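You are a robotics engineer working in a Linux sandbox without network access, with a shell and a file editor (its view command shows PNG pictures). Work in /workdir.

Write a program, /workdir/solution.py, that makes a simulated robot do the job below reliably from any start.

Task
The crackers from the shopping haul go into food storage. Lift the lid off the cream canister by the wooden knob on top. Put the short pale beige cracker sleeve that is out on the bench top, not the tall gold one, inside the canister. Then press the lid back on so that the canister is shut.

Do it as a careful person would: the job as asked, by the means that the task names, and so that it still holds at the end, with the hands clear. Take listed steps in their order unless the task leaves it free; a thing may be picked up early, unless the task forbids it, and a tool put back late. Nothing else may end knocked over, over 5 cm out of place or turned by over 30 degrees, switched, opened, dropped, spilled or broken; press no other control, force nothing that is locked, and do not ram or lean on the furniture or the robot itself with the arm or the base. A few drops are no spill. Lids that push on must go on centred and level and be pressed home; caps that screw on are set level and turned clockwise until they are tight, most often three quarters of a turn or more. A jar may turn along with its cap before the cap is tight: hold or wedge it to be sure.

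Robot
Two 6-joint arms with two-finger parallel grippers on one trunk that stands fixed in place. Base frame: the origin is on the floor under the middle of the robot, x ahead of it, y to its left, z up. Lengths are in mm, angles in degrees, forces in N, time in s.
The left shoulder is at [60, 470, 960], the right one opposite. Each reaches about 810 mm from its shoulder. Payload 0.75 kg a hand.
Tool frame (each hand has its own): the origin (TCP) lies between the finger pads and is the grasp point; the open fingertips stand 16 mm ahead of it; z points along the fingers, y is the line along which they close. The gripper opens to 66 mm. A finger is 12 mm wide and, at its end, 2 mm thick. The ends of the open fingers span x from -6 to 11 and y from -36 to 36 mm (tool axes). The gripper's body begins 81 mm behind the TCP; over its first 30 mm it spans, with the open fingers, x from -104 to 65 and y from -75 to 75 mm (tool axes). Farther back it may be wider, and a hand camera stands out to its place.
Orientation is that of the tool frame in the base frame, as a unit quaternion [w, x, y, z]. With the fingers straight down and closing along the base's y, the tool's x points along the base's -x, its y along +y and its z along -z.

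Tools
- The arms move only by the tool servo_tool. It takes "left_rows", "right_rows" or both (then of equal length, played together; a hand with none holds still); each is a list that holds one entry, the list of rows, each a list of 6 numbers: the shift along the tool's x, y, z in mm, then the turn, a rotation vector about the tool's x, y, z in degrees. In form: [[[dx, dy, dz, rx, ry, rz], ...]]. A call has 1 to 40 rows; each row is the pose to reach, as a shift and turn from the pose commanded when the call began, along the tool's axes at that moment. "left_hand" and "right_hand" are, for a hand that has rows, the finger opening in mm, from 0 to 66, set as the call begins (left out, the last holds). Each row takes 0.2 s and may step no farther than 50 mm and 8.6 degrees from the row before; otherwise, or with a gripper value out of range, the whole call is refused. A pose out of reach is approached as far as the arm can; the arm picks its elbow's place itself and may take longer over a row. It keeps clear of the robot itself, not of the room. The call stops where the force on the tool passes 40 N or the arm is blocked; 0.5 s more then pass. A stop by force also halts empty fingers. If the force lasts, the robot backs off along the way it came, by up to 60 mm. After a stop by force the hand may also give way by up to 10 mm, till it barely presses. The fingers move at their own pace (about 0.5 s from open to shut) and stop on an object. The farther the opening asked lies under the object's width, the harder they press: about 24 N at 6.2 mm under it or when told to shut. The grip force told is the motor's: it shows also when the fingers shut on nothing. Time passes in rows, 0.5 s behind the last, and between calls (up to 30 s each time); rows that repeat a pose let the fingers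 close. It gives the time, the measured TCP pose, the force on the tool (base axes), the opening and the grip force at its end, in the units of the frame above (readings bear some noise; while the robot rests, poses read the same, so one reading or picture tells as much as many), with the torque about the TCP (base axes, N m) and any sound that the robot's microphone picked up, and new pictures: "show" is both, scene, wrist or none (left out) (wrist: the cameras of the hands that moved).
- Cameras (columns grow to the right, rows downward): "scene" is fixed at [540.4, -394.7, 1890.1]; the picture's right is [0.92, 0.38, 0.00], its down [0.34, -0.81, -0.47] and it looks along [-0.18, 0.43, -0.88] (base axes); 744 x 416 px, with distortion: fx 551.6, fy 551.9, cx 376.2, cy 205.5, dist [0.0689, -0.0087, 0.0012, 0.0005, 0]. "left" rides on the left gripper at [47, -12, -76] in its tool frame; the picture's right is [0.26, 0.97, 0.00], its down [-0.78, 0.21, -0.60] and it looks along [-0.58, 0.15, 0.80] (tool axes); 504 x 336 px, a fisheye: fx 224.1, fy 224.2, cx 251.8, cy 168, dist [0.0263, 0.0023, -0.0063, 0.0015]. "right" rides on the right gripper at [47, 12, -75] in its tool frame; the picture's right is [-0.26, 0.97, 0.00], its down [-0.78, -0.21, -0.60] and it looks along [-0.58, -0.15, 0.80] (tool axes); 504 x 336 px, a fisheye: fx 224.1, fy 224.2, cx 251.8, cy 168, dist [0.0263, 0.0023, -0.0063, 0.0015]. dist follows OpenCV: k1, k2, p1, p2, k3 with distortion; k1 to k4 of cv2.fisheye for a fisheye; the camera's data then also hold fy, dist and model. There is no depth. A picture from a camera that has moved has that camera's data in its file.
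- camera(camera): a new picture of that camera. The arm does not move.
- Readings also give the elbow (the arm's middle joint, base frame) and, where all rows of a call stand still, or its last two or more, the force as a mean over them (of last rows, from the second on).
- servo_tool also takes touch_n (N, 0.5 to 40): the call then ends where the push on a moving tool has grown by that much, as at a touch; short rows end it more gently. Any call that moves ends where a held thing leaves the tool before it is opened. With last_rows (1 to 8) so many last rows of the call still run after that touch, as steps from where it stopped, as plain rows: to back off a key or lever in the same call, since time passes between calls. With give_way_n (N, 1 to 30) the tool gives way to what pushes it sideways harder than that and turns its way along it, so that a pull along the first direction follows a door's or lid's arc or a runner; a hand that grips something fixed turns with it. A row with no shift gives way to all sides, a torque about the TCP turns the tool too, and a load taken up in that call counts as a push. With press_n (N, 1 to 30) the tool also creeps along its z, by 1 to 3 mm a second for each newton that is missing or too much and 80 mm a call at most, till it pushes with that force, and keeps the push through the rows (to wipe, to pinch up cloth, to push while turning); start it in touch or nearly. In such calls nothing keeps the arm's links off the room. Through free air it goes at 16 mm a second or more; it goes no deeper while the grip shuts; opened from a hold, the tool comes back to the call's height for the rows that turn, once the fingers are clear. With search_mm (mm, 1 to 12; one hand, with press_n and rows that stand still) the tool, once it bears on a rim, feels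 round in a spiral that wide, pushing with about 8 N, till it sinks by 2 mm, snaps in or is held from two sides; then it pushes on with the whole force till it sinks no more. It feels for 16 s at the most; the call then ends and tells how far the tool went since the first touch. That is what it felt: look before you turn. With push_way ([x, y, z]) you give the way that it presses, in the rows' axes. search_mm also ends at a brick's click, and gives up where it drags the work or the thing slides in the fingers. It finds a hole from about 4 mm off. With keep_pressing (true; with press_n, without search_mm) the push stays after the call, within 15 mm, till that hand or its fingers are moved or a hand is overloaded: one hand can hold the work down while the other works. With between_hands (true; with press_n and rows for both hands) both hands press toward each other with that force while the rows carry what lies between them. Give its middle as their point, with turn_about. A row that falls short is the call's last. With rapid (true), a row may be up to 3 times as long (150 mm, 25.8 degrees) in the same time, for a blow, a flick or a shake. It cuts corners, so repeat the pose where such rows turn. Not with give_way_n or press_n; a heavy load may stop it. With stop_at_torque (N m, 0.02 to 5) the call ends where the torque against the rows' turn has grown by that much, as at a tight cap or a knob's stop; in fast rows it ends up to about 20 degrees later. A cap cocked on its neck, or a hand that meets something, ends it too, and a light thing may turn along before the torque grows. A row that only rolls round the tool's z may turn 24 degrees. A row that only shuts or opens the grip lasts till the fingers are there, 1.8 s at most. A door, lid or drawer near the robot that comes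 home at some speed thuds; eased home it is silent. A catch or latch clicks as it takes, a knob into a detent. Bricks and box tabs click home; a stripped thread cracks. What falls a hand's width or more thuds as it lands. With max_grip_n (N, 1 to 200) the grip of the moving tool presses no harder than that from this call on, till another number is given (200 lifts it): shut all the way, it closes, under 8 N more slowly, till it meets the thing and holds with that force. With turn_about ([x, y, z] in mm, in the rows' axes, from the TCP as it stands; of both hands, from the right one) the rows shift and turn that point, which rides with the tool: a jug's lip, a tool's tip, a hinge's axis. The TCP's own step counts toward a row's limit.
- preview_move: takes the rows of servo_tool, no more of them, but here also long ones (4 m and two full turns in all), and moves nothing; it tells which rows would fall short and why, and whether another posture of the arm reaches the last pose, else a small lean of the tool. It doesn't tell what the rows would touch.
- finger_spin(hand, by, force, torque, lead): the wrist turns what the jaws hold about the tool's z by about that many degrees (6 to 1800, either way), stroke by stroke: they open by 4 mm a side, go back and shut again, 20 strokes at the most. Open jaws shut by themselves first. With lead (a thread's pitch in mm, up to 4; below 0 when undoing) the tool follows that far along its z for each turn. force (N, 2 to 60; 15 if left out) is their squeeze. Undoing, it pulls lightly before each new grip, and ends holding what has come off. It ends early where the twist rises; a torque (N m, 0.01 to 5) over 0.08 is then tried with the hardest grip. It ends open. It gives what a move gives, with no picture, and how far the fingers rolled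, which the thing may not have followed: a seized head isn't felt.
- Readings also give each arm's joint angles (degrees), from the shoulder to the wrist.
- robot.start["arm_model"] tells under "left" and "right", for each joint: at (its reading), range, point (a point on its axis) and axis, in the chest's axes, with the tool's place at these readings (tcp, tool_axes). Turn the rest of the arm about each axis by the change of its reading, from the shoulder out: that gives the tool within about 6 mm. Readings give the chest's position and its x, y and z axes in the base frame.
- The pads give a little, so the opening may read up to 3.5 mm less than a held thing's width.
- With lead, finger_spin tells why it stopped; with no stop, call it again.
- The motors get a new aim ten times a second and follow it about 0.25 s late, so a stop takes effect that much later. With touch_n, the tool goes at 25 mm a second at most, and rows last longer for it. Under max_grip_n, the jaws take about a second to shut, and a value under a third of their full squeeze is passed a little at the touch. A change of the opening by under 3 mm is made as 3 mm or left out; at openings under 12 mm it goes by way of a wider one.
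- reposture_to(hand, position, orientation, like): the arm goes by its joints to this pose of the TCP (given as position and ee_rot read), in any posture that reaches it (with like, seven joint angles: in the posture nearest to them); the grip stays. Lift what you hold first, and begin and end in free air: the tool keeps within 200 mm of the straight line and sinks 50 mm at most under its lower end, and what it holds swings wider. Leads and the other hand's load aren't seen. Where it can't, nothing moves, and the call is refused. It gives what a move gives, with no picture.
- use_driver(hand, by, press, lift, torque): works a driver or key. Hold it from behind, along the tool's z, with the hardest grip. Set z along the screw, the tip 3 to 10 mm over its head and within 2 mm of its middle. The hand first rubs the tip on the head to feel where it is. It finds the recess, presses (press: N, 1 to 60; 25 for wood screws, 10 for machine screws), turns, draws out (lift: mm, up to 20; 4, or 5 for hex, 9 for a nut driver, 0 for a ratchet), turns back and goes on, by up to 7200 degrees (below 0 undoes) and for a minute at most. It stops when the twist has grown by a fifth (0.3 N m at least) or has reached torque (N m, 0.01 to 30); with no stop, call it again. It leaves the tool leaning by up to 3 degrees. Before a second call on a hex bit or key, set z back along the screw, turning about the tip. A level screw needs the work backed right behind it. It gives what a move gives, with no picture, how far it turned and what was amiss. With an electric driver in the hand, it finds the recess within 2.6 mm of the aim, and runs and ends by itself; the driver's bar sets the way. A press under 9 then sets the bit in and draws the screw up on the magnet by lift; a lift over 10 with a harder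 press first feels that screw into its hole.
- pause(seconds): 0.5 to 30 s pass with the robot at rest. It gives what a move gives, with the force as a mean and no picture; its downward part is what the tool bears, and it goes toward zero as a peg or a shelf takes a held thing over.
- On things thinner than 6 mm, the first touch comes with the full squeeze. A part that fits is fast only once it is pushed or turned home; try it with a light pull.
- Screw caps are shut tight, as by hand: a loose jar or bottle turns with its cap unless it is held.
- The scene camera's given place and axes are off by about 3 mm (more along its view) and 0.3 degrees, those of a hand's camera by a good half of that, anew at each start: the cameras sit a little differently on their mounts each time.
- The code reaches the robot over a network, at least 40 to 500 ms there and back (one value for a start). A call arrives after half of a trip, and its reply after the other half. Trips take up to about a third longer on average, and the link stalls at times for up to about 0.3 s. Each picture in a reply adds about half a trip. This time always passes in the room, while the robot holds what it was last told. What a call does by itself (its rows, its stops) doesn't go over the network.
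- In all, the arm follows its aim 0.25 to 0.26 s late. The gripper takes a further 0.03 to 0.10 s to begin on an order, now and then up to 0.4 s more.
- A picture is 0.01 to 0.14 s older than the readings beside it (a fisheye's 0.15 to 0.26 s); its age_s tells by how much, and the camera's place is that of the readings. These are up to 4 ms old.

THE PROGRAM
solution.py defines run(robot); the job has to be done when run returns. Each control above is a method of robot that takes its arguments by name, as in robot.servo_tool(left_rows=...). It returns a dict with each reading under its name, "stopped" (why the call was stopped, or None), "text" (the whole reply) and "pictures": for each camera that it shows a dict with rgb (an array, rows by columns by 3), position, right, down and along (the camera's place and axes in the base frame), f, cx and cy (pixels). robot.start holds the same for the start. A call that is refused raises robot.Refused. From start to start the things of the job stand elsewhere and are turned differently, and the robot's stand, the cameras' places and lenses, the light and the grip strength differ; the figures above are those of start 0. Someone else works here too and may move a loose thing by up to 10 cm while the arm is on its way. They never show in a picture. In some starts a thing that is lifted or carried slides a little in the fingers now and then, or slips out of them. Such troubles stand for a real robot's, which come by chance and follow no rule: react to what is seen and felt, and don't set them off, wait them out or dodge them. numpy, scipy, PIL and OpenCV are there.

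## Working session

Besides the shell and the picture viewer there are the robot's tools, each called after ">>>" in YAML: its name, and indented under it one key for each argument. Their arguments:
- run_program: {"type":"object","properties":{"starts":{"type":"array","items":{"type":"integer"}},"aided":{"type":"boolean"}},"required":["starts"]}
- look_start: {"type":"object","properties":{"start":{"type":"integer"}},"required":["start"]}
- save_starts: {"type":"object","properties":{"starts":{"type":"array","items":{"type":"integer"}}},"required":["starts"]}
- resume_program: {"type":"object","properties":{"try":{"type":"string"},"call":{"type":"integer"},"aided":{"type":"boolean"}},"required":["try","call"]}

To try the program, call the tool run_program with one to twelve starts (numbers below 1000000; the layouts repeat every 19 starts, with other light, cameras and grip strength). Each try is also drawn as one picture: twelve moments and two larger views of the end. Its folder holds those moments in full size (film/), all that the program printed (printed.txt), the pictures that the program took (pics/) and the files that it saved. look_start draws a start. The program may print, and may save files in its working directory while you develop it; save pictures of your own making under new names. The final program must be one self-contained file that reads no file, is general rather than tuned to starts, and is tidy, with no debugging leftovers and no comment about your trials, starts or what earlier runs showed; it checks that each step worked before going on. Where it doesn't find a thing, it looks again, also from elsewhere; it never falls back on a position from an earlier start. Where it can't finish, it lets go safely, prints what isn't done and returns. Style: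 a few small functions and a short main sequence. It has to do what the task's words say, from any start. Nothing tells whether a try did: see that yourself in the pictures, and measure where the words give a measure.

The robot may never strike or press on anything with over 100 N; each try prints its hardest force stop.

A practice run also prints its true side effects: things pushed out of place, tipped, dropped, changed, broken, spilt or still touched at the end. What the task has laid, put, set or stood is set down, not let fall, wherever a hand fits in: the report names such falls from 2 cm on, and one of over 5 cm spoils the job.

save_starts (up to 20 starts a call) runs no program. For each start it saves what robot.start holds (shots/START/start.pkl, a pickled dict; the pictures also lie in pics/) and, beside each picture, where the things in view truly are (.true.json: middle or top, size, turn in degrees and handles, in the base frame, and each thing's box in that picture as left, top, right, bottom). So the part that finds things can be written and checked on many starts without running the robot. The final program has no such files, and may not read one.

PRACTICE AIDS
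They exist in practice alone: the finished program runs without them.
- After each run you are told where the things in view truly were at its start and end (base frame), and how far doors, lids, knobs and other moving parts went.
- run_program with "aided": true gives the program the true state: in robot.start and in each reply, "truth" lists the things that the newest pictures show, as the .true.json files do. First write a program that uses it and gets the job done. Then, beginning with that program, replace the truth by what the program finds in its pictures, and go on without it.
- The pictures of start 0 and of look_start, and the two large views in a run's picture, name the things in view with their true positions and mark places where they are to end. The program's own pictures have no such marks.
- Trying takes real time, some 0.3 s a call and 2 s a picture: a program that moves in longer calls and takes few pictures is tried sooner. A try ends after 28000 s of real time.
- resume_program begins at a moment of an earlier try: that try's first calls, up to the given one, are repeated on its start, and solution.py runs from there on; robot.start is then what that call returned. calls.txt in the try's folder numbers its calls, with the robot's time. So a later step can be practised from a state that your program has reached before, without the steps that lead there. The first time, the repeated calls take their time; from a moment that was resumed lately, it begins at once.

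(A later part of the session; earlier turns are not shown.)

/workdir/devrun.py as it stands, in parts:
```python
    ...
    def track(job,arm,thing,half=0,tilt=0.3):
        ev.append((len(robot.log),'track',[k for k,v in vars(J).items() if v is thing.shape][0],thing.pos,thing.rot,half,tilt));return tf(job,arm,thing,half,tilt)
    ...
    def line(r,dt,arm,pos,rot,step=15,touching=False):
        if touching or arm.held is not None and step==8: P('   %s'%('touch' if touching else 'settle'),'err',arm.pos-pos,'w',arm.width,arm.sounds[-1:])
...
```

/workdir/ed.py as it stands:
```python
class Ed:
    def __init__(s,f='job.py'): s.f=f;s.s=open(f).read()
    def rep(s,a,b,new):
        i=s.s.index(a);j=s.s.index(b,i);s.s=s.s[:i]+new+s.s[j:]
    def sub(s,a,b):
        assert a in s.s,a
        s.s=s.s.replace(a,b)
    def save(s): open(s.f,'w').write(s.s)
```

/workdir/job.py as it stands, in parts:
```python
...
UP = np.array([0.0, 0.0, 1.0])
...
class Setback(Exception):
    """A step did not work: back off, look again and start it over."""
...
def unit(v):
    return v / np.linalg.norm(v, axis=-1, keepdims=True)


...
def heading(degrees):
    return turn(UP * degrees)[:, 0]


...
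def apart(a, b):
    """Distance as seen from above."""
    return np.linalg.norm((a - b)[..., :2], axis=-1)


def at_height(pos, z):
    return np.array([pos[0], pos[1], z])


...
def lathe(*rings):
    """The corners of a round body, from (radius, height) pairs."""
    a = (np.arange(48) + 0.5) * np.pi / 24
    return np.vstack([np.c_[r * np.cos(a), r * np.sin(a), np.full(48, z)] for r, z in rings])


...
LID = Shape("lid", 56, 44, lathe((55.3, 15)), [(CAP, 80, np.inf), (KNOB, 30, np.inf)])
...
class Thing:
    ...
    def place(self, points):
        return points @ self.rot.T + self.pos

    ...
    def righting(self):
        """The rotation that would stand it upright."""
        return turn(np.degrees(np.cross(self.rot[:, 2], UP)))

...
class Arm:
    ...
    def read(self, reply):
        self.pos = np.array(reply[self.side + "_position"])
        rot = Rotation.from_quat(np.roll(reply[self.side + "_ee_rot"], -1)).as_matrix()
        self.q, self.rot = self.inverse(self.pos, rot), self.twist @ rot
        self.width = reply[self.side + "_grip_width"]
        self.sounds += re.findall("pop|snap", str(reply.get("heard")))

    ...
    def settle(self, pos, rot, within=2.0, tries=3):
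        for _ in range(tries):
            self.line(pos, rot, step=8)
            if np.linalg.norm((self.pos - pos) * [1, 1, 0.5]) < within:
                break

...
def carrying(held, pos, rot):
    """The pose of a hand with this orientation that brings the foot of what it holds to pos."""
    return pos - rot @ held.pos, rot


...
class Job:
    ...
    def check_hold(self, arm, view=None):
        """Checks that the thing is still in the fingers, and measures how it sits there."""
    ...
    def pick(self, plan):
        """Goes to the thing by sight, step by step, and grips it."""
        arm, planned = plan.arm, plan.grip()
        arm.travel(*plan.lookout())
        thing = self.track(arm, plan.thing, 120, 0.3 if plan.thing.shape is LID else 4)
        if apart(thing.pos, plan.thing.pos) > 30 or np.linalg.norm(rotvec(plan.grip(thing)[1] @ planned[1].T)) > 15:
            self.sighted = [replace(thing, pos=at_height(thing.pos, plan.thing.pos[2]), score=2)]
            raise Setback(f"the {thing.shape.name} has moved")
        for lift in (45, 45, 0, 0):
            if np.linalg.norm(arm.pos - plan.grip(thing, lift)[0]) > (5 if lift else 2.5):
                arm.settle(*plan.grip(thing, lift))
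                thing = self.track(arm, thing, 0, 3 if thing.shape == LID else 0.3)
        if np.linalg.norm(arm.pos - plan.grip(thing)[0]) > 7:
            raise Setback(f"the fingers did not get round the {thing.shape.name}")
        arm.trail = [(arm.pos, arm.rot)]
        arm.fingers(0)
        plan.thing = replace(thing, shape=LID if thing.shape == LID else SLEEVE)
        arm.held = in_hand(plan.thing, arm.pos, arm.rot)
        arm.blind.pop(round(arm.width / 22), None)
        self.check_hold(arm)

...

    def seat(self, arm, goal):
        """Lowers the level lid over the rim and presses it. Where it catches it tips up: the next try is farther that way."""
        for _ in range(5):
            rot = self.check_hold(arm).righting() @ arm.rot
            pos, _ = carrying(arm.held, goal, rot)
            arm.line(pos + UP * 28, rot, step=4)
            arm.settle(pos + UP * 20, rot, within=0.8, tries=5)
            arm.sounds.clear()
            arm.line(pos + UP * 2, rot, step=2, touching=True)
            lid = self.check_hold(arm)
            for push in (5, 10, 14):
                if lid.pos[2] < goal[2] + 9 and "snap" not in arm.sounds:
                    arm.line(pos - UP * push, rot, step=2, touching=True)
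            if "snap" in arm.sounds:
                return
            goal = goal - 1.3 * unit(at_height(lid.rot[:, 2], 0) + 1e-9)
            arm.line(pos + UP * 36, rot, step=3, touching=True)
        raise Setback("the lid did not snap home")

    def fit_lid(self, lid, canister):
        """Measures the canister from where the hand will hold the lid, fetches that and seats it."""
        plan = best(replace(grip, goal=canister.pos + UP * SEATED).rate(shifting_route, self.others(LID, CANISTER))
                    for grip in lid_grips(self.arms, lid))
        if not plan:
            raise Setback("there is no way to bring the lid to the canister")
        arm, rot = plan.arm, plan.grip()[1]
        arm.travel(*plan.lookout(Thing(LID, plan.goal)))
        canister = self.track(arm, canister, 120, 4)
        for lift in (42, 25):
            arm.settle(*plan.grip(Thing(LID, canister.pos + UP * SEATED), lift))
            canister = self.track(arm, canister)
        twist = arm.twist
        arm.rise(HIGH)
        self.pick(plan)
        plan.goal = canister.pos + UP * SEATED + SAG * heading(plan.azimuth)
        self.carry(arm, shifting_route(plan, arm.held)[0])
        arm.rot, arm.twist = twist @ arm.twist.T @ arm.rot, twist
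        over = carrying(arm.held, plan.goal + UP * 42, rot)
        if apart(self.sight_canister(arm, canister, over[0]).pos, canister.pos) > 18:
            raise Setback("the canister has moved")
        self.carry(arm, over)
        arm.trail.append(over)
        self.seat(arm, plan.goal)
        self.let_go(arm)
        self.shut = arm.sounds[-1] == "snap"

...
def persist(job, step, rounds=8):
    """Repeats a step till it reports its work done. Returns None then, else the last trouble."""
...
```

```bash
cd /workdir && awk '/PICK left lid|PICK right lid/{c++} c>=2' runs/021_start44/dev.txt | cut -c1-190; cat spy.py; ls runs/021_start44
```

```text
118 PICK right lid az 2 lean 32+0 swing 0 margin 22.0 goal [ 396.2 -136.6  981. ]  | lid 399,-323,882/0 can 397,-139,927/0 slv 406,-132,924/0
120    see lid [ 410.8 -310.   864.3] r[ 0.  -0.1 -0. ] 0.88/1.00 tcp [ 324.9 -322.9 1128.6] q2 97  | lid 399,-323,882/0 can 397,-139,927/0 slv 406,-132,924/0
122    see lid [ 398.2 -309.4  864.4] r[ 1.2 -2.1  0. ] 1.00/0.87 tcp [ 404.1 -309.8  954.9] q2 115  | lid 399,-323,882/0 can 397,-139,927/0 slv 406,-132,924/0
124    see lid [ 394.1 -310.4  864.9] r[ 0.4 -0.  -0. ] 0.97/0.88 tcp [ 389.8 -311.4  953.6] q2 118  | lid 399,-323,882/0 can 397,-139,927/0 slv 406,-132,924/0
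127    see lid [ 392.3 -309.1  864.2] r[-0.1  0.5 -0. ] 1.00/0.83 tcp [ 387.3 -311.8  908.6] q2 124  | lid 399,-323,882/0 can 397,-139,927/0 slv 406,-132,924/0
129    see lid [ 393.  -309.2  864.6] r[ 0.1 -0.1 -0. ] 1.00/0.84 tcp [ 385.8 -309.3  908.8] q2 123  | lid 399,-323,882/0 can 397,-139,927/0 slv 406,-132,924/0
131    held lid [ 393.5 -306.6  865. ] r[ 0.   0.1 -0. ] 1.00/0.52 in hand [-17.1  -2.5  41.5] w 19.6  | lid 399,-320,882/0 can 397,-139,927/0 slv 406,-132,924/0
132 STOP stopped in row 10 (right hand): the held thing left the tool; the comm q2 118  | lid 405,-318,882/0 can 397,-139,927/0 slv 406,-132,924/0
132 SETBACK the right arm was stopped in row 10 (right hand): the held thing left the tool; the commanded pose is now the measured one  | lid 405,-318,882/0 can 397,-139,927/0 slv 406,-132,9
142 survey 3 views 4.2s lid [ 404 -315  860] 0.81; short [ 405 -128  860] 0.96; tall  [387 225 860] 0.86; canis [ 396 -136  860] 0.99  | lid 405,-318,882/0 can 397,-139,927/0 slv 406,-132,92
145    see canister [ 406.1 -118.2  868.5] r[ 2.1 -2.9 -0. ] 0.99/1.00 tcp [ 323.  -138.2 1130.5] q2 70  | lid 405,-318,882/0 can 397,-139,927/0 slv 406,-132,924/0
149    see canister [ 391.5 -126.5  865.8] r[ 0. -0. -0.] 1.00/0.86 tcp [ 385.9 -127.4 1071.3] q2 75  | lid 405,-318,882/0 can 397,-139,927/0 slv 406,-132,924/0
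152    see canister [ 391.1 -126.7  865.2] r[ 0. -0. -0.] 1.00/0.86 tcp [ 384.4 -125.8 1055.8] q2 78  | lid 405,-318,882/0 can 397,-139,927/0 slv 406,-132,924/0
153 PICK right lid az 2 lean 32+0 swing 0 margin 22.0 goal [ 396.4 -136.3  981. ]  | lid 405,-318,882/0 can 397,-139,927/0 slv 406,-132,924/0
155    see lid [ 417.1 -305.1  865.3] r[ 0.1 -0.1 -0. ] 0.95/1.00 tcp [ 333.  -317.9 1130.9] q2 96  | lid 405,-318,882/0 can 397,-139,927/0 slv 406,-132,924/0
158    see lid [ 405.1 -304.7  864.3] r[ 1.2 -2.2 -0. ] 0.99/0.88 tcp [ 409.9 -304.4  953.5] q2 113  | lid 405,-318,882/0 can 397,-139,927/0 slv 406,-132,924/0
160    see lid [ 400.6 -305.4  865. ] r[0.4 0.1 0. ] 1.00/0.88 tcp [ 395.3 -305.5  954.9] q2 117  | lid 405,-318,882/0 can 397,-139,927/0 slv 406,-132,924/0
162    see lid [ 398.8 -304.1  864. ] r[-0.   0.5  0. ] 1.00/0.83 tcp [ 394.2 -306.1  909.3] q2 122  | lid 405,-318,882/0 can 397,-139,927/0 slv 406,-132,924/0
164    held lid [ 399.2 -302.1  864.4] r[-0.  -0.1  0. ] 1.00/0.51 in hand [-19.6  -2.5  40.8] w 19.6  | lid 405,-316,882/0 can 397,-139,927/0 slv 406,-132,924/0
166    held lid [ 398.4 -305.6 1026.8] r[-0.6  1.4 -0.6] 1.00/0.51 in hand [-19.4  -2.2  40.8] w 19.6  | lid 402,-314,1042/1 can 397,-139,927/0 slv 406,-132,924/0
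169    held lid [ 340.1   -1.3 1024.9] r[-1.2  3.6 -0.8] 0.83/0.49 in hand [-21.4  -3.1  42.7] w 19.6  | lid 348,-15,1046/1 can 397,-139,927/0 slv 406,-132,924/0
169    see canister [ 388.3 -126.   863.4] r[ 0.2  0.2 -0. ] 1.00/0.86 tcp [ 336.5   -4.2 1072.6] q2 45  | lid 348,-15,1046/1 can 397,-139,927/0 slv 406,-132,924/0
171    held lid [ 390.7 -127.5 1026.7] r[-0.7  0.4 -0.6] 1.00/0.51 in hand [-19.6  -2.6  41.4] w 19.6  | lid 396,-140,1044/0 can 397,-139,927/0 slv 406,-132,924/0
173    settle err [ 0.7 -0.6 -0.4] w 19.6 ['pop']  | lid 398,-141,1024/1 can 397,-139,927/0 slv 406,-132,924/0
174    settle err [-0.4  0.2 -0.9] w 19.6 ['pop']  | lid 397,-140,1023/1 can 397,-139,927/0 slv 406,-132,924/0
175    touch err [ 0.7 -0.4  5.5] w 19.6 []  | lid 398,-139,1012/5 can 397,-137,928/1 slv 406,-130,925/1
176    held lid [ 391.5 -124.6  994.9] r[ 4.3  1.4 -1.1] 1.00/0.37 in hand [-20.3  -4.9  39.8] w 19.6  | lid 398,-139,1012/5 can 397,-137,928/1 slv 406,-130,925/1
177    touch err [1.7 0.3 8.6] w 19.4 []  | lid 399,-138,1009/8 can 398,-134,927/0 slv 407,-127,924/0
178    touch err [ 2.4  0.5 13.5] w 19.4 []  | lid 400,-137,1009/8 can 399,-133,927/0 slv 408,-126,924/0
179    touch err [ 3.6  1.2 17.2] w 19.6 []  | lid 401,-137,1009/8 can 400,-133,927/0 slv 409,-125,924/0
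180    touch err [-0.5 -0.9  2.2] w 19.6 []  | lid 396,-139,1043/8 can 400,-133,927/0 slv 408,-125,924/0
181    held lid [ 388.3 -123.3 1026.8] r[ 7.   4.4 -0.5] 0.95/0.46 in hand [-20.8  -7.1  37.9] w 19.6  | lid 396,-139,1043/8 can 400,-133,927/0 slv 408,-125,924/0
183    settle err [-0.5  1.   1. ] w 19.6 []  | lid 397,-139,1025/0 can 400,-133,927/0 slv 408,-125,924/0
184    settle err [-0.7  0.7 -0.9] w 19.6 []  | lid 397,-139,1023/0 can 400,-133,927/0 slv 408,-125,924/0
185    settle err [-0.3  0.5  0.1] w 19.6 []  | lid 397,-139,1024/0 can 400,-133,927/0 slv 408,-125,924/0
186    touch err [2.1 0.1 6.5] w 19.1 []  | lid 400,-138,1014/7 can 402,-131,927/0 slv 410,-124,924/0
187    held lid [ 393.6 -120.5  993.5] r[ 6.4  1.1 -0.8] 0.89/0.43 in hand [-21.7 -11.6  38.2] w 19.1  | lid 400,-138,1014/7 can 402,-131,927/0 slv 410,-124,924/0
188    touch err [ 2.4 -0.  10.2] w 18.9 []  | lid 400,-137,1010/10 can 401,-131,927/0 slv 409,-124,924/0
189    touch err [ 3.7  0.7 14.9] w 19.1 []  | lid 402,-136,1010/10 can 402,-131,927/0 slv 410,-124,924/0
190    touch err [ 4.7  1.4 18.6] w 19.1 []  | lid 403,-136,1010/10 can 403,-130,927/0 slv 411,-123,924/0
191    touch err [-0.2 -0.3  1. ] w 19.1 []  | lid 396,-137,1042/10 can 401,-131,927/0 slv 410,-124,924/0
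192    held lid [ 387.9 -119.9 1022.5] r[ 8.5  5.5 -0.7] 0.86/0.39 in hand [-23.3 -12.9  36. ] w 19.1  | lid 396,-137,1042/10 can 401,-131,927/0 slv 410,-124,924/0
194    settle err [0.1 0.7 1.1] w 19.1 []  | lid 398,-138,1028/2 can 401,-131,927/0 slv 410,-124,924/0
195    settle err [-0.1 -0.4 -1.1] w 19.1 []  | lid 398,-140,1026/2 can 401,-131,927/0 slv 410,-124,924/0
196    touch err [1.4 1.2 7.1] w 19.1 []  | lid 399,-138,1016/2 can 402,-131,927/0 slv 411,-124,924/0
197    held lid [ 391.7 -121.1  995.8] r[ 3.2  1.7 -0.6] 0.90/0.47 in hand [-24.  -14.3  34.2] w 19.1  | lid 399,-138,1016/2 can 402,-131,927/0 slv 411,-124,924/0
198    touch err [-0.2  0.2  0.2] w 19.1 []  | lid 397,-139,1042/1 can 402,-131,927/0 slv 411,-124,924/0
199    held lid [ 389.7 -122.7 1024.6] r[ 1.3  0.6 -0.5] 0.93/0.55 in hand [-22.6 -13.7  33.2] w 19.1  | lid 397,-139,1043/1 can 402,-131,927/0 slv 411,-124,924/0
201    settle err [-1.3  0.6  1.1] w 19.1 []  | lid 397,-138,1026/0 can 402,-131,927/0 slv 411,-124,924/0
202    settle err [-0.1 -0.   0.7] w 19.1 []  | lid 398,-139,1025/0 can 402,-131,927/0 slv 411,-124,924/0
203    touch err [2.8 0.3 9.1] w 19.1 []  | lid 401,-138,1016/1 can 403,-131,927/0 slv 412,-123,924/0
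204    held lid [ 393.5 -121.7  997.4] r[ 1.5  0.1 -0.3] 0.90/0.53 in hand [-23.  -14.3  32.5] w 19.1  | lid 401,-138,1016/1 can 403,-131,927/0 slv 412,-123,924/0
205    touch err [ 0.1 -0.2 -0.1] w 19.1 []  | lid 397,-139,1040/1 can 403,-131,927/0 slv 412,-124,924/0
206    held lid [ 389.4 -121.8 1020.4] r[ 2.4  3.5 -0.4] 0.89/0.50 in hand [-24.3 -15.5  33.2] w 19.1  | lid 397,-139,1040/1 can 403,-131,927/0 slv 412,-124,924/0
208    settle err [-0.4  1.9 -1. ] w 19.1 []  | lid 397,-136,1026/3 can 403,-131,927/0 slv 412,-124,924/0
209    settle err [-0.2  1.1 -0.4] w 19.1 []  | lid 398,-137,1026/3 can 403,-131,927/0 slv 412,-124,924/0
210    settle err [0.4 0.4 0.8] w 19.1 []  | lid 398,-138,1027/3 can 403,-131,927/0 slv 412,-124,924/0
211    touch err [ 2.3 -1.1  7.6] w 18.7 []  | lid 399,-139,1017/0 can 403,-131,927/0 slv 412,-123,924/0
212    held lid [ 390.9 -122.   996. ] r[ 1.7  2.5 -0.4] 0.91/0.50 in hand [-25.8 -16.1  31.1] w 18.7  | lid 399,-139,1017/0 can 403,-131,927/0 slv 412,-123,924/0
213    touch err [-0.1 -1.3  0.3] w 18.7 []  | lid 397,-139,1042/2 can 403,-131,927/0 slv 412,-123,924/0
213 SETBACK the lid did not snap home  | lid 397,-139,1042/2 can 403,-131,927/0 slv 412,-123,924/0
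214    touch err [-0.6 -1.7  1.5] w 18.7 []  | lid 393,-136,1050/26 can 403,-131,927/0 slv 412,-123,924/0
215    touch err [-0.4 -1.  -1.7] w 18.7 []  | lid 344,-10,1048/26 can 403,-131,927/0 slv 412,-123,924/0
218    touch err [-0.4 -1.9  0.6] w 18.7 []  | lid 397,-310,1047/28 can 403,-131,927/0 slv 412,-123,924/0
219    touch err [ 3.2  5.2 14. ] w 18.9 []  | lid 406,-306,900/21 can 403,-131,927/0 slv 412,-123,924/0
220    touch err [ 3.1  5.1 13.2] w 18.9 []  | lid 407,-307,899/20 can 403,-131,927/0 slv 412,-123,924/0
230 survey 3 views 3.6s lid [ 405 -314  860] 0.78; short [ 411 -120  860] 0.96; tall  [388 225 860] 0.85; canis [ 402 -128  860] 0.99  | lid 406,-317,882/0 can 403,-131,927/0 slv 412,-123,92
233    see canister [ 411.5 -108.9  868.2] r[ 2.3 -2.7 -0. ] 0.99/1.00 tcp [ 327.6 -130.8 1131.2] q2 67  | lid 406,-317,882/0 can 403,-131,927/0 slv 412,-123,924/0
236    see canister [ 397.3 -118.7  865.5] r[ 0. -0. -0.] 1.00/0.86 tcp [ 392.9 -119.  1069.2] q2 73  | lid 406,-317,882/0 can 403,-131,927/0 slv 412,-123,924/0
238    see canister [ 397.  -118.3  865.3] r[ 0. -0. -0.] 1.00/0.86 tcp [ 390.5 -118.3 1054.9] q2 75  | lid 406,-317,882/0 can 403,-131,927/0 slv 412,-123,924/0
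239 PICK right lid az 2 lean 32+0 swing 0 margin 22.0 goal [ 402.3 -128.1  981. ]  | lid 406,-317,882/0 can 403,-131,927/0 slv 412,-123,924/0
241    see lid [ 417.9 -304.2  864.2] r[ 0.  -0.1  0. ] 0.93/1.00 tcp [ 333.6 -318.9 1129.9] q2 96  | lid 406,-317,882/0 can 403,-131,927/0 slv 412,-123,924/0
244    see lid [ 405.3 -303.5  864.4] r[ 1.4 -2.1 -0. ] 0.99/0.88 tcp [ 410.8 -304.1  952.8] q2 113  | lid 406,-317,882/0 can 403,-131,927/0 slv 412,-123,924/0
246    see lid [ 401.5 -304.9  865.3] r[ 0.2 -0.1 -0. ] 0.98/0.87 tcp [ 395.5 -305.1  952.9] q2 117  | lid 406,-317,882/0 can 403,-131,927/0 slv 412,-123,924/0
248    see lid [ 399.4 -303.6  864.4] r[-0.1  0.5 -0. ] 1.00/0.82 tcp [ 394.3 -304.4  910.1] q2 122  | lid 406,-317,882/0 can 403,-131,927/0 slv 412,-123,924/0
250    held lid [ 399.5 -300.7  864.4] r[ 0.1  0.1 -0. ] 1.00/0.51 in hand [-20.   -2.7  41.4] w 19.6  | lid 406,-314,882/0 can 403,-131,927/0 slv 412,-123,924/0
252    held lid [ 400.2 -306.5 1027.5] r[-1.   1.2 -1.1] 1.00/0.51 in hand [-19.6  -2.8  41.4] w 19.6  | lid 404,-315,1043/1 can 403,-131,927/0 slv 412,-123,924/0
255    held lid [ 349.4    4.7 1028.6] r[-1.9  0.5 -1.3] 0.93/0.51 in hand [-19.6  -2.6  41.1] w 19.6  | lid 356,-8,1047/1 can 403,-131,927/0 slv 412,-123,924/0
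255    see canister [ 394.3 -118.4  864.3] r[ 0.1  0.1 -0. ] 1.00/0.83 tcp [ 344.5    3.1 1073.9] q2 39  | lid 356,-8,1047/1 can 403,-131,927/0 slv 412,-123,924/0
257    held lid [ 396.3 -117.8 1027.5] r[-0.2  0.2 -0.2] 0.93/0.51 in hand [-19.6  -2.5  41.7] w 19.6  | lid 402,-130,1045/1 can 403,-131,927/0 slv 412,-123,924/0
259    settle err [ 0.4 -0.7  0.6] w 19.6 []  | lid 404,-132,1024/1 can 403,-131,927/0 slv 412,-123,924/0
260    settle err [ 0.1 -0.5  0.5] w 19.6 []  | lid 404,-132,1024/1 can 403,-131,927/0 slv 412,-123,924/0
261    touch err [ 0.1 -0.1  0.3] w 19.6 []  | lid 404,-131,1006/1 can 403,-131,927/0 slv 412,-123,924/0
262    held lid [ 397.6 -117.9  988.7] r[ 0.1 -0.6 -0.2] 0.98/0.38 in hand [-19.8  -3.1  41.5] w 19.6  | lid 404,-131,1006/1 can 403,-131,927/0 slv 412,-123,924/0
263    touch err [1.  1.2 3.8] w 19.6 ['snap']  | lid 405,-130,1003/1 can 405,-130,927/0 slv 413,-123,924/0
273 survey 3 views 3.4s lid [ 404 -126  981] 0.92; short [438 167 860] 0.71; tall  [388 225 860] 0.86; canis [ 404 -126  860] 0.00  | lid 405,-130,1003/0 can 405,-130,927/0 slv 413,-123,924/
273 end  | lid 405,-130,1003/0 can 405,-130,927/0 slv 413,-123,924/0
import pickle
class Spy:
    def __init__(s,r): s.r=r;s.start=r.start;s.log=[r.start];s.Refused=r.Refused
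    def __getattr__(s,n):
        def f(**k):
            o=getattr(s.r,n)(**k);o['call']=n;o['args']=k;s.log.append(o);return o
        return f
    def save(s): pickle.dump(s.log,open('log.pkl','wb'))
    def truth(s,name):
        for l in s.log[::-1]:
            for t in l.get('truth',[]) or []:
                if t['name']==name and (name!='lid' or t['size'][0]>105 and t['size'][0]<118 and t['size'][2]>40): return t
calls.txt
dev.txt
ev.pkl
film
film.png
log.pkl
pics
printed.txt
solution.py
```

```bash
cd /workdir && python - <<'E'
import pickle,numpy as np
np.set_printoptions(precision=1,suppress=True,linewidth=200)
for s,i in ((44,132),(52,136),(53,134)):
    L=pickle.load(open(f'runs/021_start{s}/log.pkl','rb'))
    l=L[i]
    print('==',s,l['text'][:900])
    rows=np.array(l['args']['right_rows'][0]);print(len(rows));print(rows[::3])
    print('before',L[i-1]['right_position'],L[i-2]['right_finger_force'],'after',l['right_position'],l['right_grip_width'],l['right_finger_force'],l.get('heard'))
E
cat runs/021_start52/printed.txt
```

```text
== 44 t: 325.1
left_position: [290.1, 380.5, 1191.0]
left_ee_rot: [0.06, 0.879, -0.118, 0.459]
left_ft_force: [1.9, 2.5, -0.4]
left_torque: [-0.17, -0.17, -0.15]
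left_grip_width: 66.0
left_finger_force: 0.1
left_joint angles: [33.0, -50.6, 0.0, 119.4, -17.1, 58.5, -160.6]
left_elbow: [-103.0, 576.0, 1197.0]
right_position: [386.6, -310.3, 963.9]
right_ee_rot: [-0.017, 0.956, 0.014, 0.291]
right_ft_force: [1.1, 1.6, 0.2]
right_torque: [-0.07, 0.21, -0.11]
right_grip_width: 0.0
right_finger_force: 24.3
right_joint angles: [35.1, -12.0, 0.0, 129.0, -28.8, 36.5, -127.3]
right_elbow: [56.8, -472.0, 1266.0]
right joints allow a turn about the tool's z of: [300.0, -40.0]
chest position: [0.0, -0.0, 960.0]
chest axes: [[1.0, 0.0, 0.0], [0.0, 1.0, 0.0], [0.0, 0.0, 1.0]]
stopped in row 10 (right hand): the held thing left the tool; the commanded pose is now the measured one
26
[[   5.3   -0.6   -5.8    0.2    0.4    0.2]
 [  18.1   -1.7  -22.1    0.5    1.1    0.5]
 [  27.5   -1.3  -36.7    0.5    1.1    0.6]
 [  39.4   -1.1  -55.7    0.5    1.2    0.6]
 [  51.5   -0.8  -74.5    0.5    1.2    0.7]
 [  63.4   -0.6  -93.4    0.6    1.2    0.7]
 [  75.4   -0.3 -112.2    0.5    1.3    0.8]
 [  87.3   -0.1 -131.1    0.6    1.3    0.8]
 [  95.2    0.1 -143.7    0.6    1.3    0.8]]
Starting over: the right arm was stopped in row 24 (right hand): the held thing left the tool; the commanded pose is now the measured oneTraceback (most recent call last):
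  File "<stdin>", line 8, in <module>
KeyError: 'right_position'
```

```bash
cd /workdir && python - <<'E'
import pickle,numpy as np
np.set_printoptions(precision=1,suppress=True,linewidth=200)
for s,i in ((44,132),(52,136),(53,134)):
    L=pickle.load(open(f'runs/021_start{s}/log.pkl','rb'))
    l=L[i]
    print('==',s,l['stopped'])
    rows=np.array(l['args']['right_rows'][0]);print(len(rows));print(np.linalg.norm(rows[:,:3],axis=1))
    print('before',L[i-2]['right_position'],L[i-2]['right_finger_force'],L[i-2]['t'],'after',l['right_position'],l['right_grip_width'],l['right_finger_force'],l.get('heard'),l['t'])
    print([ (t['name'],t['centre'],t['tilt']) for t in l.get('truth',[]) if t['name']=='lid'])
E
ls runs/021_start52 runs/021_start52/film; tail -5 runs/021_start52/calls.txt
```

```text
== 44 stopped in row 10 (right hand): the held thing left the tool; the commanded pose is now the measured one
26
[  7.9  15.8  23.7  28.6  33.5  38.5  45.9  53.3  60.8  68.2  75.7  83.1  90.6  98.  105.4 112.9 120.3 127.8 135.2 142.6 150.1 157.5 164.9 172.3 172.3 172.3]
before [386.3, -309.2, 909.3] 31.2 321.8 after [386.6, -310.3, 963.9] 0.0 24.3 None 325.1
[('lid', [405.0, -318.0, 882.0], 0), ('lid', [800.0, -430.0, 1027.0], 0)]
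== 52 stopped in row 24 (right hand): the held thing left the tool; the commanded pose is now the measured one
25
[  9.4  18.7  28.1  35.4  42.7  50.1  57.4  64.8  72.1  79.5  86.9  94.2 101.6 109.  116.3 123.7 131.1 138.4 145.8 153.2 160.5 167.9 175.2 175.2 175.2]
before [438.2, -277.8, 899.9] 26.3 340.2 after [437.4, -283.7, 1062.8] 0.0 20.5 thud 346.5
[('lid', [448.0, -290.0, 882.0], 0), ('lid', [850.0, -380.0, 1027.0], 0)]
== 53 stopped in row 15 (right hand): the held thing left the tool; the commanded pose is now the measured one
24
[ 13.7  27.4  34.9  42.3  49.7  57.1  64.6  72.   79.5  86.9  94.4 101.8 109.2 116.7 124.1 131.5 139.  146.4 153.8 161.3 168.7 176.1 176.1 176.1]
before [548.2, -286.9, 906.1] 23.3 362.7 after [548.0, -285.7, 1014.4] 0.0 17.7 None 367.2
[('lid', [551.0, -276.0, 882.0], 0), ('lid', [950.0, -380.0, 1027.0], 0)]
runs/021_start52:
calls.txt
dev.txt
ev.pkl
film
film.png
log.pkl
pics
printed.txt
solution.py

runs/021_start52/film:
00_0s.png
01_31s.png
02_61s.png
03_88s.png
04_116s.png
05_149s.png
06_177s.png
07_222s.png
08_277s.png
09_340s.png
10_402s.png
11_470s.png
193 463.4 s camera
194 466.2 s servo_tool
195 466.4 s camera
196 469.5 s servo_tool
197 469.7 s camera
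```

```bash
cd /workdir && cat > seatlog.py <<'E'
import sys,glob,pickle,numpy as np,re
np.set_printoptions(precision=1,suppress=True,linewidth=200)
for pat in sys.argv[1:]:
  for d in sorted(glob.glob('runs/%s*'%pat)):
    T=open(d+'/dev.txt').read().splitlines()
    L=pickle.load(open(d+'/log.pkl','rb'))
    for k,l in enumerate(T):
        if 'touch' in l and 'settle' in T[k-1] and 'held lid' in T[k+1]:
            i=int(l.split()[0])
            def tr(i):
                t={x['name']:x for x in L[i].get('truth',[]) if x['name']!='lid' or 105<x['size'][0]<118 and x['size'][2]>40}
                return np.array(t['lid']['centre'])-t['canister']['centre']-[0,0,76],t['lid']['tilt']
            try: a,b=tr(i-1),tr(i)
            except KeyError: continue
            can=[x for x in T[:k] if 'see canister' in x][-2]
            cz=float(re.search(r'\[(.*?)\]',can)[1].split()[2])
            m=re.findall(r'\[(.*?)\]',T[k+1]);p=np.array(m[0].split(),float);r=np.array(m[1].split(),float)
            e=np.array(re.search(r'\[(.*?)\]',l)[1].split(),float)
            nxt=' '.join(T[k+2:k+5]);tilt=np.hypot(*r[:2]);dz=p[2]-cz-121
            print(d[5:],i,'before',a[0],a[1],'after',b[0],b[1],'vis dz %.1f tilt %.1f high %.1f'%(dz,tilt,dz+55*np.radians(tilt)),'ez %.1f'%e[2],'snap@%d'%(['snap' in x for x in T[k+2:k+5]]+[True]).index(True))
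E
python seatlog.py 019 021
```

```text
019_start21 147 before [ 0.  2. 19.] 0 after [-1.  0.  2.] 1 vis dz 2.0 tilt 0.3 high 2.3 ez -0.2 snap@0
019_start34 152 before [ 0.  1. 22.] 1 after [0. 1. 4.] 0 vis dz 3.4 tilt 0.6 high 3.9 ez 1.3 snap@0
019_start4 153 before [ 0. -1. 21.] 1 after [1. 0. 2.] 3 vis dz 2.6 tilt 0.4 high 3.0 ez 0.2 snap@0
019_start40 146 before [ 0.  1. 19.] 0 after [0. 0. 3.] 1 vis dz 2.5 tilt 0.5 high 3.0 ez 0.8 snap@0
019_start41 235 before [ 1. -1. 20.] 0 after [1. 0. 1.] 1 vis dz 0.1 tilt 0.3 high 0.4 ez -1.9 snap@0
019_start42 145 before [ 1.  0. 21.] 0 after [2. 0. 3.] 5 vis dz 3.2 tilt 5.3 high 8.3 ez 0.8 snap@0
019_start43 147 before [ 0. -1. 20.] 0 after [ 3. -2.  9.] 5 vis dz 9.0 tilt 1.2 high 10.2 ez 7.0 snap@2
019_start44 169 before [ 0. -1. 22.] 2 after [ 1. -1.  4.] 2 vis dz 3.5 tilt 1.0 high 4.5 ez 0.5 snap@0
021_start41 142 before [ 1.  0. 22.] 1 after [0. 0. 1.] 0 vis dz 0.7 tilt 0.3 high 1.0 ez -1.1 snap@0
021_start44 175 before [ 0. -1. 20.] 1 after [ 1. -2.  8.] 5 vis dz 8.7 tilt 4.5 high 13.0 ez 5.5 snap@3
021_start44 186 before [-3. -6. 21.] 0 after [-2. -7. 11.] 7 vis dz 7.3 tilt 6.5 high 13.5 ez 6.5 snap@3
021_start44 196 before [-3. -9. 23.] 2 after [-3. -7. 13.] 2 vis dz 9.6 tilt 3.6 high 13.1 ez 7.1 snap@3
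021_start44 203 before [-4. -8. 22.] 0 after [-2. -7. 13.] 1 vis dz 11.2 tilt 1.5 high 12.6 ez 9.1 snap@3
021_start44 211 before [-5. -7. 24.] 3 after [-4. -8. 14.] 0 vis dz 9.8 tilt 3.0 high 12.7 ez 7.6 snap@1
021_start44 261 before [ 1. -1. 21.] 1 after [1. 0. 3.] 1 vis dz 2.4 tilt 0.6 high 3.0 ez 0.3 snap@0
021_start45 147 before [ 0.  1. 20.] 0 after [2. 1. 5.] 6 vis dz 4.3 tilt 5.8 high 9.9 ez 1.7 snap@1
021_start46 147 before [-1.  1. 21.] 0 after [-2.  0.  5.] 2 vis dz 3.0 tilt 2.4 high 5.3 ez 0.9 snap@0
021_start47 147 before [ 1.  0. 21.] 0 after [0. 0. 4.] 0 vis dz 3.1 tilt 0.1 high 3.2 ez 1.5 snap@0
021_start48 139 before [ 1. -1. 21.] 1 after [ 2. -1.  4.] 6 vis dz 4.2 tilt 5.9 high 9.8 ez 1.5 snap@1
021_start49 145 before [ 0.  0. 21.] 0 after [-1.  2. 11.] 3 vis dz 11.3 tilt 2.7 high 13.9 ez 8.5 snap@3
021_start49 153 before [-1. -2. 21.] 1 after [ 0. -2.  7.] 5 vis dz 8.6 tilt 4.6 high 13.0 ez 6.3 snap@3
021_start49 166 before [-4. -3. 21.] 1 after [-2. -1.  9.] 5 vis dz 4.1 tilt 4.7 high 8.6 ez 7.1 snap@0
021_start50 148 before [ 0.  1. 20.] 0 after [0. 1. 3.] 0 vis dz 2.6 tilt 0.3 high 2.9 ez 0.7 snap@0
021_start51 147 before [-1.  1. 19.] 0 after [0. 0. 5.] 1 vis dz 4.1 tilt 0.2 high 4.3 ez 2.5 snap@0
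021_start52 184 before [ 1.  0. 22.] 0 after [0. 0. 1.] 0 vis dz -0.3 tilt 0.5 high 0.2 ez -2.6 snap@0
021_start53 178 before [ 0.  1. 21.] 1 after [0. 1. 9.] 1 vis dz 8.0 tilt 0.4 high 8.4 ez 6.0 snap@0
021_start54 165 before [ 0.  1. 19.] 0 after [0. 0. 2.] 0 vis dz 1.9 tilt 0.3 high 2.2 ez 0.4 snap@0
```

```bash
cd /workdir && cp job.py job_v2.py && python - <<'E'
from ed import Ed
e=Ed()
e.rep("    def seat(self, arm, goal):","    def fit_lid(",'''    def seat(self, arm, goal):
        """Lowers the level lid over the rim, and presses it if it has gone over all round."""
        for _ in range(3):
            rot = self.check_hold(arm).righting() @ arm.rot
            pos, _ = carrying(arm.held, goal, rot)
            arm.line(pos + UP * 28, rot, step=4)
            arm.settle(pos + UP * 20, rot, within=0.8, tries=5)
            arm.sounds.clear()
            arm.line(pos + UP * 3, rot, step=2, touching=True)
            lid = self.check_hold(arm)
            caught = lid.place(lathe((53, 0)))[:, 2].max() > goal[2] + 11.5
            for push in (5, 10, 14, 18):
                if not caught and "snap" not in arm.sounds:
                    arm.line(pos - UP * push, rot, step=2, touching=True)
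            if "snap" in arm.sounds:
                return
            # A lid that catches tips up on that side and draws the canister along under itself.
            goal = at_height(self.check_hold(arm).pos, goal[2]) - 0.6 * unit(at_height(lid.rot[:, 2], 0) + 1e-9)
            arm.line(at_height(arm.pos, pos[2] + 36), rot, step=3, touching=True)
        raise Setback("the lid did not snap home")

''')
e.sub('''        thing = self.track(arm, plan.thing, 120, 0.3 if plan.thing.shape is LID else 4)
        if apart(thing.pos, plan.thing.pos) > 30 or''','''        tilt, leniency = (0.3, 45) if plan.thing.shape is LID else (4, 32)
        thing = self.track(arm, plan.thing, 120, tilt)
        if apart(thing.pos, plan.thing.pos) > leniency or''')
e.save()
E
cat exp3.py | head -40; cat > exp4.py <<'E'
import numpy as np, job as J
def entry(robot):
    job=J.Job(robot)
    rng=np.random.default_rng(int(abs(robot.start['right_position'][0])*10))
    J.persist(job,job.take_lid_off)
    seat=J.Job.seat
    for k in range(5):
        off=J.heading(rng.uniform(0,360))*[1.5,2,2.5,3,2][k]
        n=[0]
        def s(self,arm,goal):
            n[0]+=1
            return seat(self,arm,goal+off*(n[0]==1))
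        J.Job.seat=s
        job.shut=False
        t=J.persist(job,job.press_lid_on)
        print(k,off.round(1),n[0],t)
        if k<4: J.persist(job,job.take_lid_off)
    J.persist(job,job.park)
E
cat > solution.py <<'E'
import sys
sys.path.insert(0,'/workdir')
import devrun, exp4
def run(robot): devrun.run(robot, exp4.entry)
E
```

```text
import numpy as np, job as J, devrun
from job import *
def entry(robot):
    job=Job(robot);lid,_=job.survey(LID,CANISTER);job.put_aside(lid);job.back_off()
    lid,_=job.survey(LID,CANISTER);arm=job.arms[1]
    def tr():
        robot.camera(camera='right');return np.array(robot.truth('lid')['centre'])
    for x0,d,lean in ((2.5,5,47),(5,5,47),(2.5,9,47),(2.5,1,47),(0,8,47),(0,3.5,32),(0,3.5,47),(0,0,47),(-2,3.5,47)):
        J.KNOB_IN_HAND=np.array([x0,0,d]);plan=Plan(arm,lid,bearing(lid.pos-arm.shoulder)+40,lean,5.2)
        lid=job.track(arm,lid,120) if arm.pos[2]<1100 else (arm.travel(*plan.lookout()),job.track(arm,lid,120))[1]
        a=tr()
        for lift in (45,45,0,0):
            arm.settle(*plan.grip(lid,lift));lid=job.track(arm,lid,0,3)
        b=tr();k=arm.rot.T@(lid.pos+UP*38.8-arm.pos)
        arm.fingers(0);c=tr()
        print((x0,d,lean),'knob',k,'moved in descent',b-a,'on closing',c-b,'w',arm.width)
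        arm.fingers(min(arm.width+14,66));arm.rise(arm.pos[2]+90);arm.fingers(66)
def run(robot): devrun.run(robot,entry)
```

>>> run_program:
  starts: [44,49,55,56]
  aided: true

```text
start 44: the program ran to its end; ended at 981 s after 421 calls; force stops 0; side effects: none; picture: runs/022_start44/film.png
truly, at the start (base frame, mm): canister middle [401.0, -145.0, 927.0], turned -90.0 degrees; chicken cracker sleeve middle [381.0, 55.0, 920.0], turned -90.0 degrees; lid middle [401.0, -145.0, 1003.0], turned -90.0 degrees; butter cracker sleeve middle [391.0, 225.0, 959.0], turned -90.0 degrees; flap middle [578.0, 657.0, 1072.0], turned to -0.0 degrees (shut 0.0, open 170.0); butter cracker box middle [578.0, 657.0, 966.0], turned 84.0 degrees; flap middle [668.0, 627.0, 1050.0], turned to -0.0 degrees (shut 0.0, open 170.0); bench scale tare button middle [564.0, -305.0, 879.0], slid to -0.0 (shut 0.0, open 2.0); cash drawer middle [417.0, 420.0, 749.0], slid to 0.0 (shut 0.0, open 270.0); clip middle [612.0, -365.0, 928.0], turned to 0.0 degrees (shut 0.0, open 100.0)
truly, at the end (base frame, mm): canister middle [382.0, -141.0, 927.0], turned -90.0 degrees; chicken cracker sleeve middle [381.0, 55.0, 920.0], turned -90.0 degrees; butter cracker sleeve middle [391.0, 225.0, 959.0], turned -90.0 degrees; lid middle [382.0, -141.0, 1003.0], turned -89.0 degrees; clip middle [612.0, -365.0, 928.0], turned to 0.0 degrees (shut 0.0, open 100.0); flap middle [578.0, 657.0, 1072.0], turned to -0.0 degrees (shut 0.0, open 170.0); bench scale tare button middle [564.0, -305.0, 879.0], slid to -0.0 (shut 0.0, open 2.0); large food tub lid middle [620.0, -510.0, 936.0], turned -87.0 degrees
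truly, parts that move: flap turns from 0 (shut) to 170 (open) degrees: -0 at the start, -0 to -0 on the way, -0 at the end; flap turns from 0 (shut) to 170 (open) degrees: -0 at the start, -0 to -0 on the way, -0 at the end; bench scale tare button slides from 0 (shut) to 2 (open) mm: -0 at the start, -0 to -0 on the way, -0 at the end; cash drawer slides from 0 (shut) to 270 (open) mm: 0 at the start, 0 to 0 on the way, 0 at the end; clip turns from 0 (shut) to 100 (open) degrees: 0 at the start, 0 to 0 on the way, 0 at the end; flap turns from 0 (shut) to 170 (open) degrees: -0 at the start, -0 to -0 on the way, -0 at the end; ink pad lid turns from 0 (shut) to 180 (open) degrees: -0 at the start, -0 to -0 on the way, -0 at the end; right bench cupboard door turns from 0 (shut) to 108 (open) degrees: 0 at the start, 0 to 0 on the way, 0 at the end
0 [-0.1  1.5  0. ] 1 None
1 [-0.2  2.   0. ] 1 None
2 [-2.4 -0.6  0. ] 1 None
3 [-1.5  2.6  0. ] 1 None
4 [-0.1 -2.   0. ] 1 None

start 49: the program ran to its end; ended at 1551 s after 573 calls; force stops 0; side effects: none; picture: runs/022_start49/film.png
truly, at the start (base frame, mm): canister middle [401.0, -145.0, 927.0], turned -90.0 degrees; chicken cracker sleeve middle [381.0, 55.0, 920.0], turned -90.0 degrees; lid middle [401.0, -145.0, 1003.0], turned -90.0 degrees; butter cracker sleeve middle [391.0, 225.0, 959.0], turned -90.0 degrees; flap middle [578.0, 657.0, 1072.0], turned to -0.0 degrees (shut 0.0, open 170.0); butter cracker box middle [578.0, 657.0, 966.0], turned 84.0 degrees; flap middle [668.0, 627.0, 1050.0], turned to -0.0 degrees (shut 0.0, open 170.0); bench scale tare button middle [564.0, -305.0, 879.0], slid to -0.0 (shut 0.0, open 2.0); cash drawer middle [417.0, 420.0,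 749.0], slid to 0.0 (shut 0.0, open 270.0)
truly, at the end (base frame, mm): canister middle [404.0, -156.0, 927.0], turned -89.0 degrees; chicken cracker sleeve middle [381.0, 55.0, 920.0], turned -90.0 degrees; butter cracker sleeve middle [391.0, 225.0, 959.0], turned -90.0 degrees; lid middle [404.0, -156.0, 1003.0], turned -82.0 degrees; flap middle [578.0, 657.0, 1072.0], turned to -0.0 degrees (shut 0.0, open 170.0); clip middle [612.0, -365.0, 928.0], turned to 0.0 degrees (shut 0.0, open 100.0); bench scale tare button middle [564.0, -305.0, 879.0], slid to -0.0 (shut 0.0, open 2.0); large food tub lid middle [620.0, -510.0, 936.0], turned -87.0 degrees
truly, parts that move: flap turns from 0 (shut) to 170 (open) degrees: -0 at the start, -0 to -0 on the way, -0 at the end; flap turns from 0 (shut) to 170 (open) degrees: -0 at the start, -0 to -0 on the way, -0 at the end; bench scale tare button slides from 0 (shut) to 2 (open) mm: -0 at the start, -0 to -0 on the way, -0 at the end; cash drawer slides from 0 (shut) to 270 (open) mm: 0 at the start, 0 to 0 on the way, 0 at the end; flap turns from 0 (shut) to 170 (open) degrees: -0 at the start, -0 to -0 on the way, -0 at the end; clip turns from 0 (shut) to 100 (open) degrees: 0 at the start, 0 to 0 on the way, 0 at the end; ink pad lid turns from 0 (shut) to 180 (open) degrees: -0 at the start, -0 to -0 on the way, -0 at the end; right bench cupboard door turns from 0 (shut) to 108 (open) degrees: 0 at the start, 0 to 0 on the way, 0 at the end
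0 [ 1.3 -0.7  0. ] 1 None
1 [-1.9 -0.5  0. ] 1 None
2 [1.6 1.9 0. ] 1 None
Starting over: the right arm was stopped in row 8 (right hand): the held thing left the tool; the commanded pose is now the measured one
3 [1.9 2.4 0. ] 1 None
Starting over: the right arm was stopped in row 7 (right hand): the held thing left the tool; the commanded pose is now the measured one
Starting over: the right arm was stopped in row 9 (right hand): the held thing left the tool; the commanded pose is now the measured one
Starting over: the right arm was stopped in row 21 (right hand): the held thing left the tool; the commanded pose is now the measured one
4 [ 1.6 -1.2  0. ] 1 None

start 55: the program ran to its end; ended at 1454 s after 575 calls; force stops 0; side effects: none; picture: runs/022_start55/film.png
truly, at the start (base frame, mm): canister middle [551.0, -95.0, 927.0], turned -90.0 degrees; chicken cracker sleeve middle [531.0, 105.0, 920.0], turned -90.0 degrees; lid middle [551.0, -95.0, 1003.0], turned -90.0 degrees; butter cracker sleeve middle [541.0, 275.0, 959.0], turned -90.0 degrees
truly, at the end (base frame, mm): canister middle [548.0, -84.0, 927.0], turned -91.0 degrees; chicken cracker sleeve middle [531.0, 105.0, 920.0], turned -90.0 degrees; butter cracker sleeve middle [541.0, 275.0, 959.0], turned -90.0 degrees; lid middle [548.0, -84.0, 1003.0], turned -92.0 degrees
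truly, parts that move: bench scale tare button slides from 0 (shut) to 2 (open) mm: -0 at the start, -0 to -0 on the way, -0 at the end; clip turns from 0 (shut) to 100 (open) degrees: 0 at the start, 0 to 0 on the way, 0 at the end; ink pad lid turns from 0 (shut) to 180 (open) degrees: -0 at the start, -0 to -0 on the way, -0 at the end; right bench cupboard door turns from 0 (shut) to 108 (open) degrees: 0 at the start, 0 to 0 on the way, 0 at the end; print key slides from 0 (shut) to 3 (open) mm: -0 at the start, -0 to -0 on the way, -0 at the end
0 [1.2 0.9 0. ] 1 None
1 [-1.4  1.4  0. ] 1 None
Starting over: the lid did not snap home
2 [-0.5  2.4  0. ] 2 None
Starting over: the lid did not snap home
3 [-3.   0.3  0. ] 2 None
4 [-1.5  1.3  0. ] 1 None

start 56: the program ran to its end; ended at 1306 s after 517 calls; force stops 0; side effects: none; picture: runs/022_start56/film.png
truly, at the start (base frame, mm): canister middle [401.0, -45.0, 927.0], turned -90.0 degrees; chicken cracker sleeve middle [381.0, 155.0, 920.0], turned -90.0 degrees; lid middle [401.0, -45.0, 1003.0], turned -90.0 degrees; butter cracker sleeve middle [391.0, 325.0, 959.0], turned -90.0 degrees; large food tub lid middle [620.0, -410.0, 936.0], turned -87.0 degrees; large food tub middle [620.0, -410.0, 899.0], turned -87.0 degrees; clip middle [612.0, -265.0, 928.0], turned to 0.0 degrees (shut 0.0, open 100.0)
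truly, at the end (base frame, mm): canister middle [418.0, -39.0, 927.0], turned -94.0 degrees; chicken cracker sleeve middle [381.0, 155.0, 920.0], turned -90.0 degrees; butter cracker sleeve middle [391.0, 325.0, 959.0], turned -90.0 degrees; lid middle [418.0, -39.0, 1003.0], turned -95.0 degrees; large food tub lid middle [620.0, -410.0, 936.0], turned -87.0 degrees; clip middle [612.0, -265.0, 928.0], turned to 0.0 degrees (shut 0.0, open 100.0); coin middle [570.0, 290.0, 861.0], turned 60.0 degrees
truly, parts that move: clip turns from 0 (shut) to 100 (open) degrees: 0 at the start, 0 to 0 on the way, 0 at the end; bench scale tare button slides from 0 (shut) to 2 (open) mm: -0 at the start, -0 to -0 on the way, -0 at the end; ink pad lid turns from 0 (shut) to 180 (open) degrees: -0 at the start, -0 to -0 on the way, -0 at the end; print key slides from 0 (shut) to 3 (open) mm: -0 at the start, -0 to -0 on the way, -0 at the end
0 [1.5 0.3 0. ] 1 None
1 [-0.6  1.9  0. ] 1 None
2 [-1.3 -2.1  0. ] 1 None
Starting over: the lid did not snap home
3 [-1.7  2.5  0. ] 2 None
4 [1.6 1.2 0. ] 1 None
```

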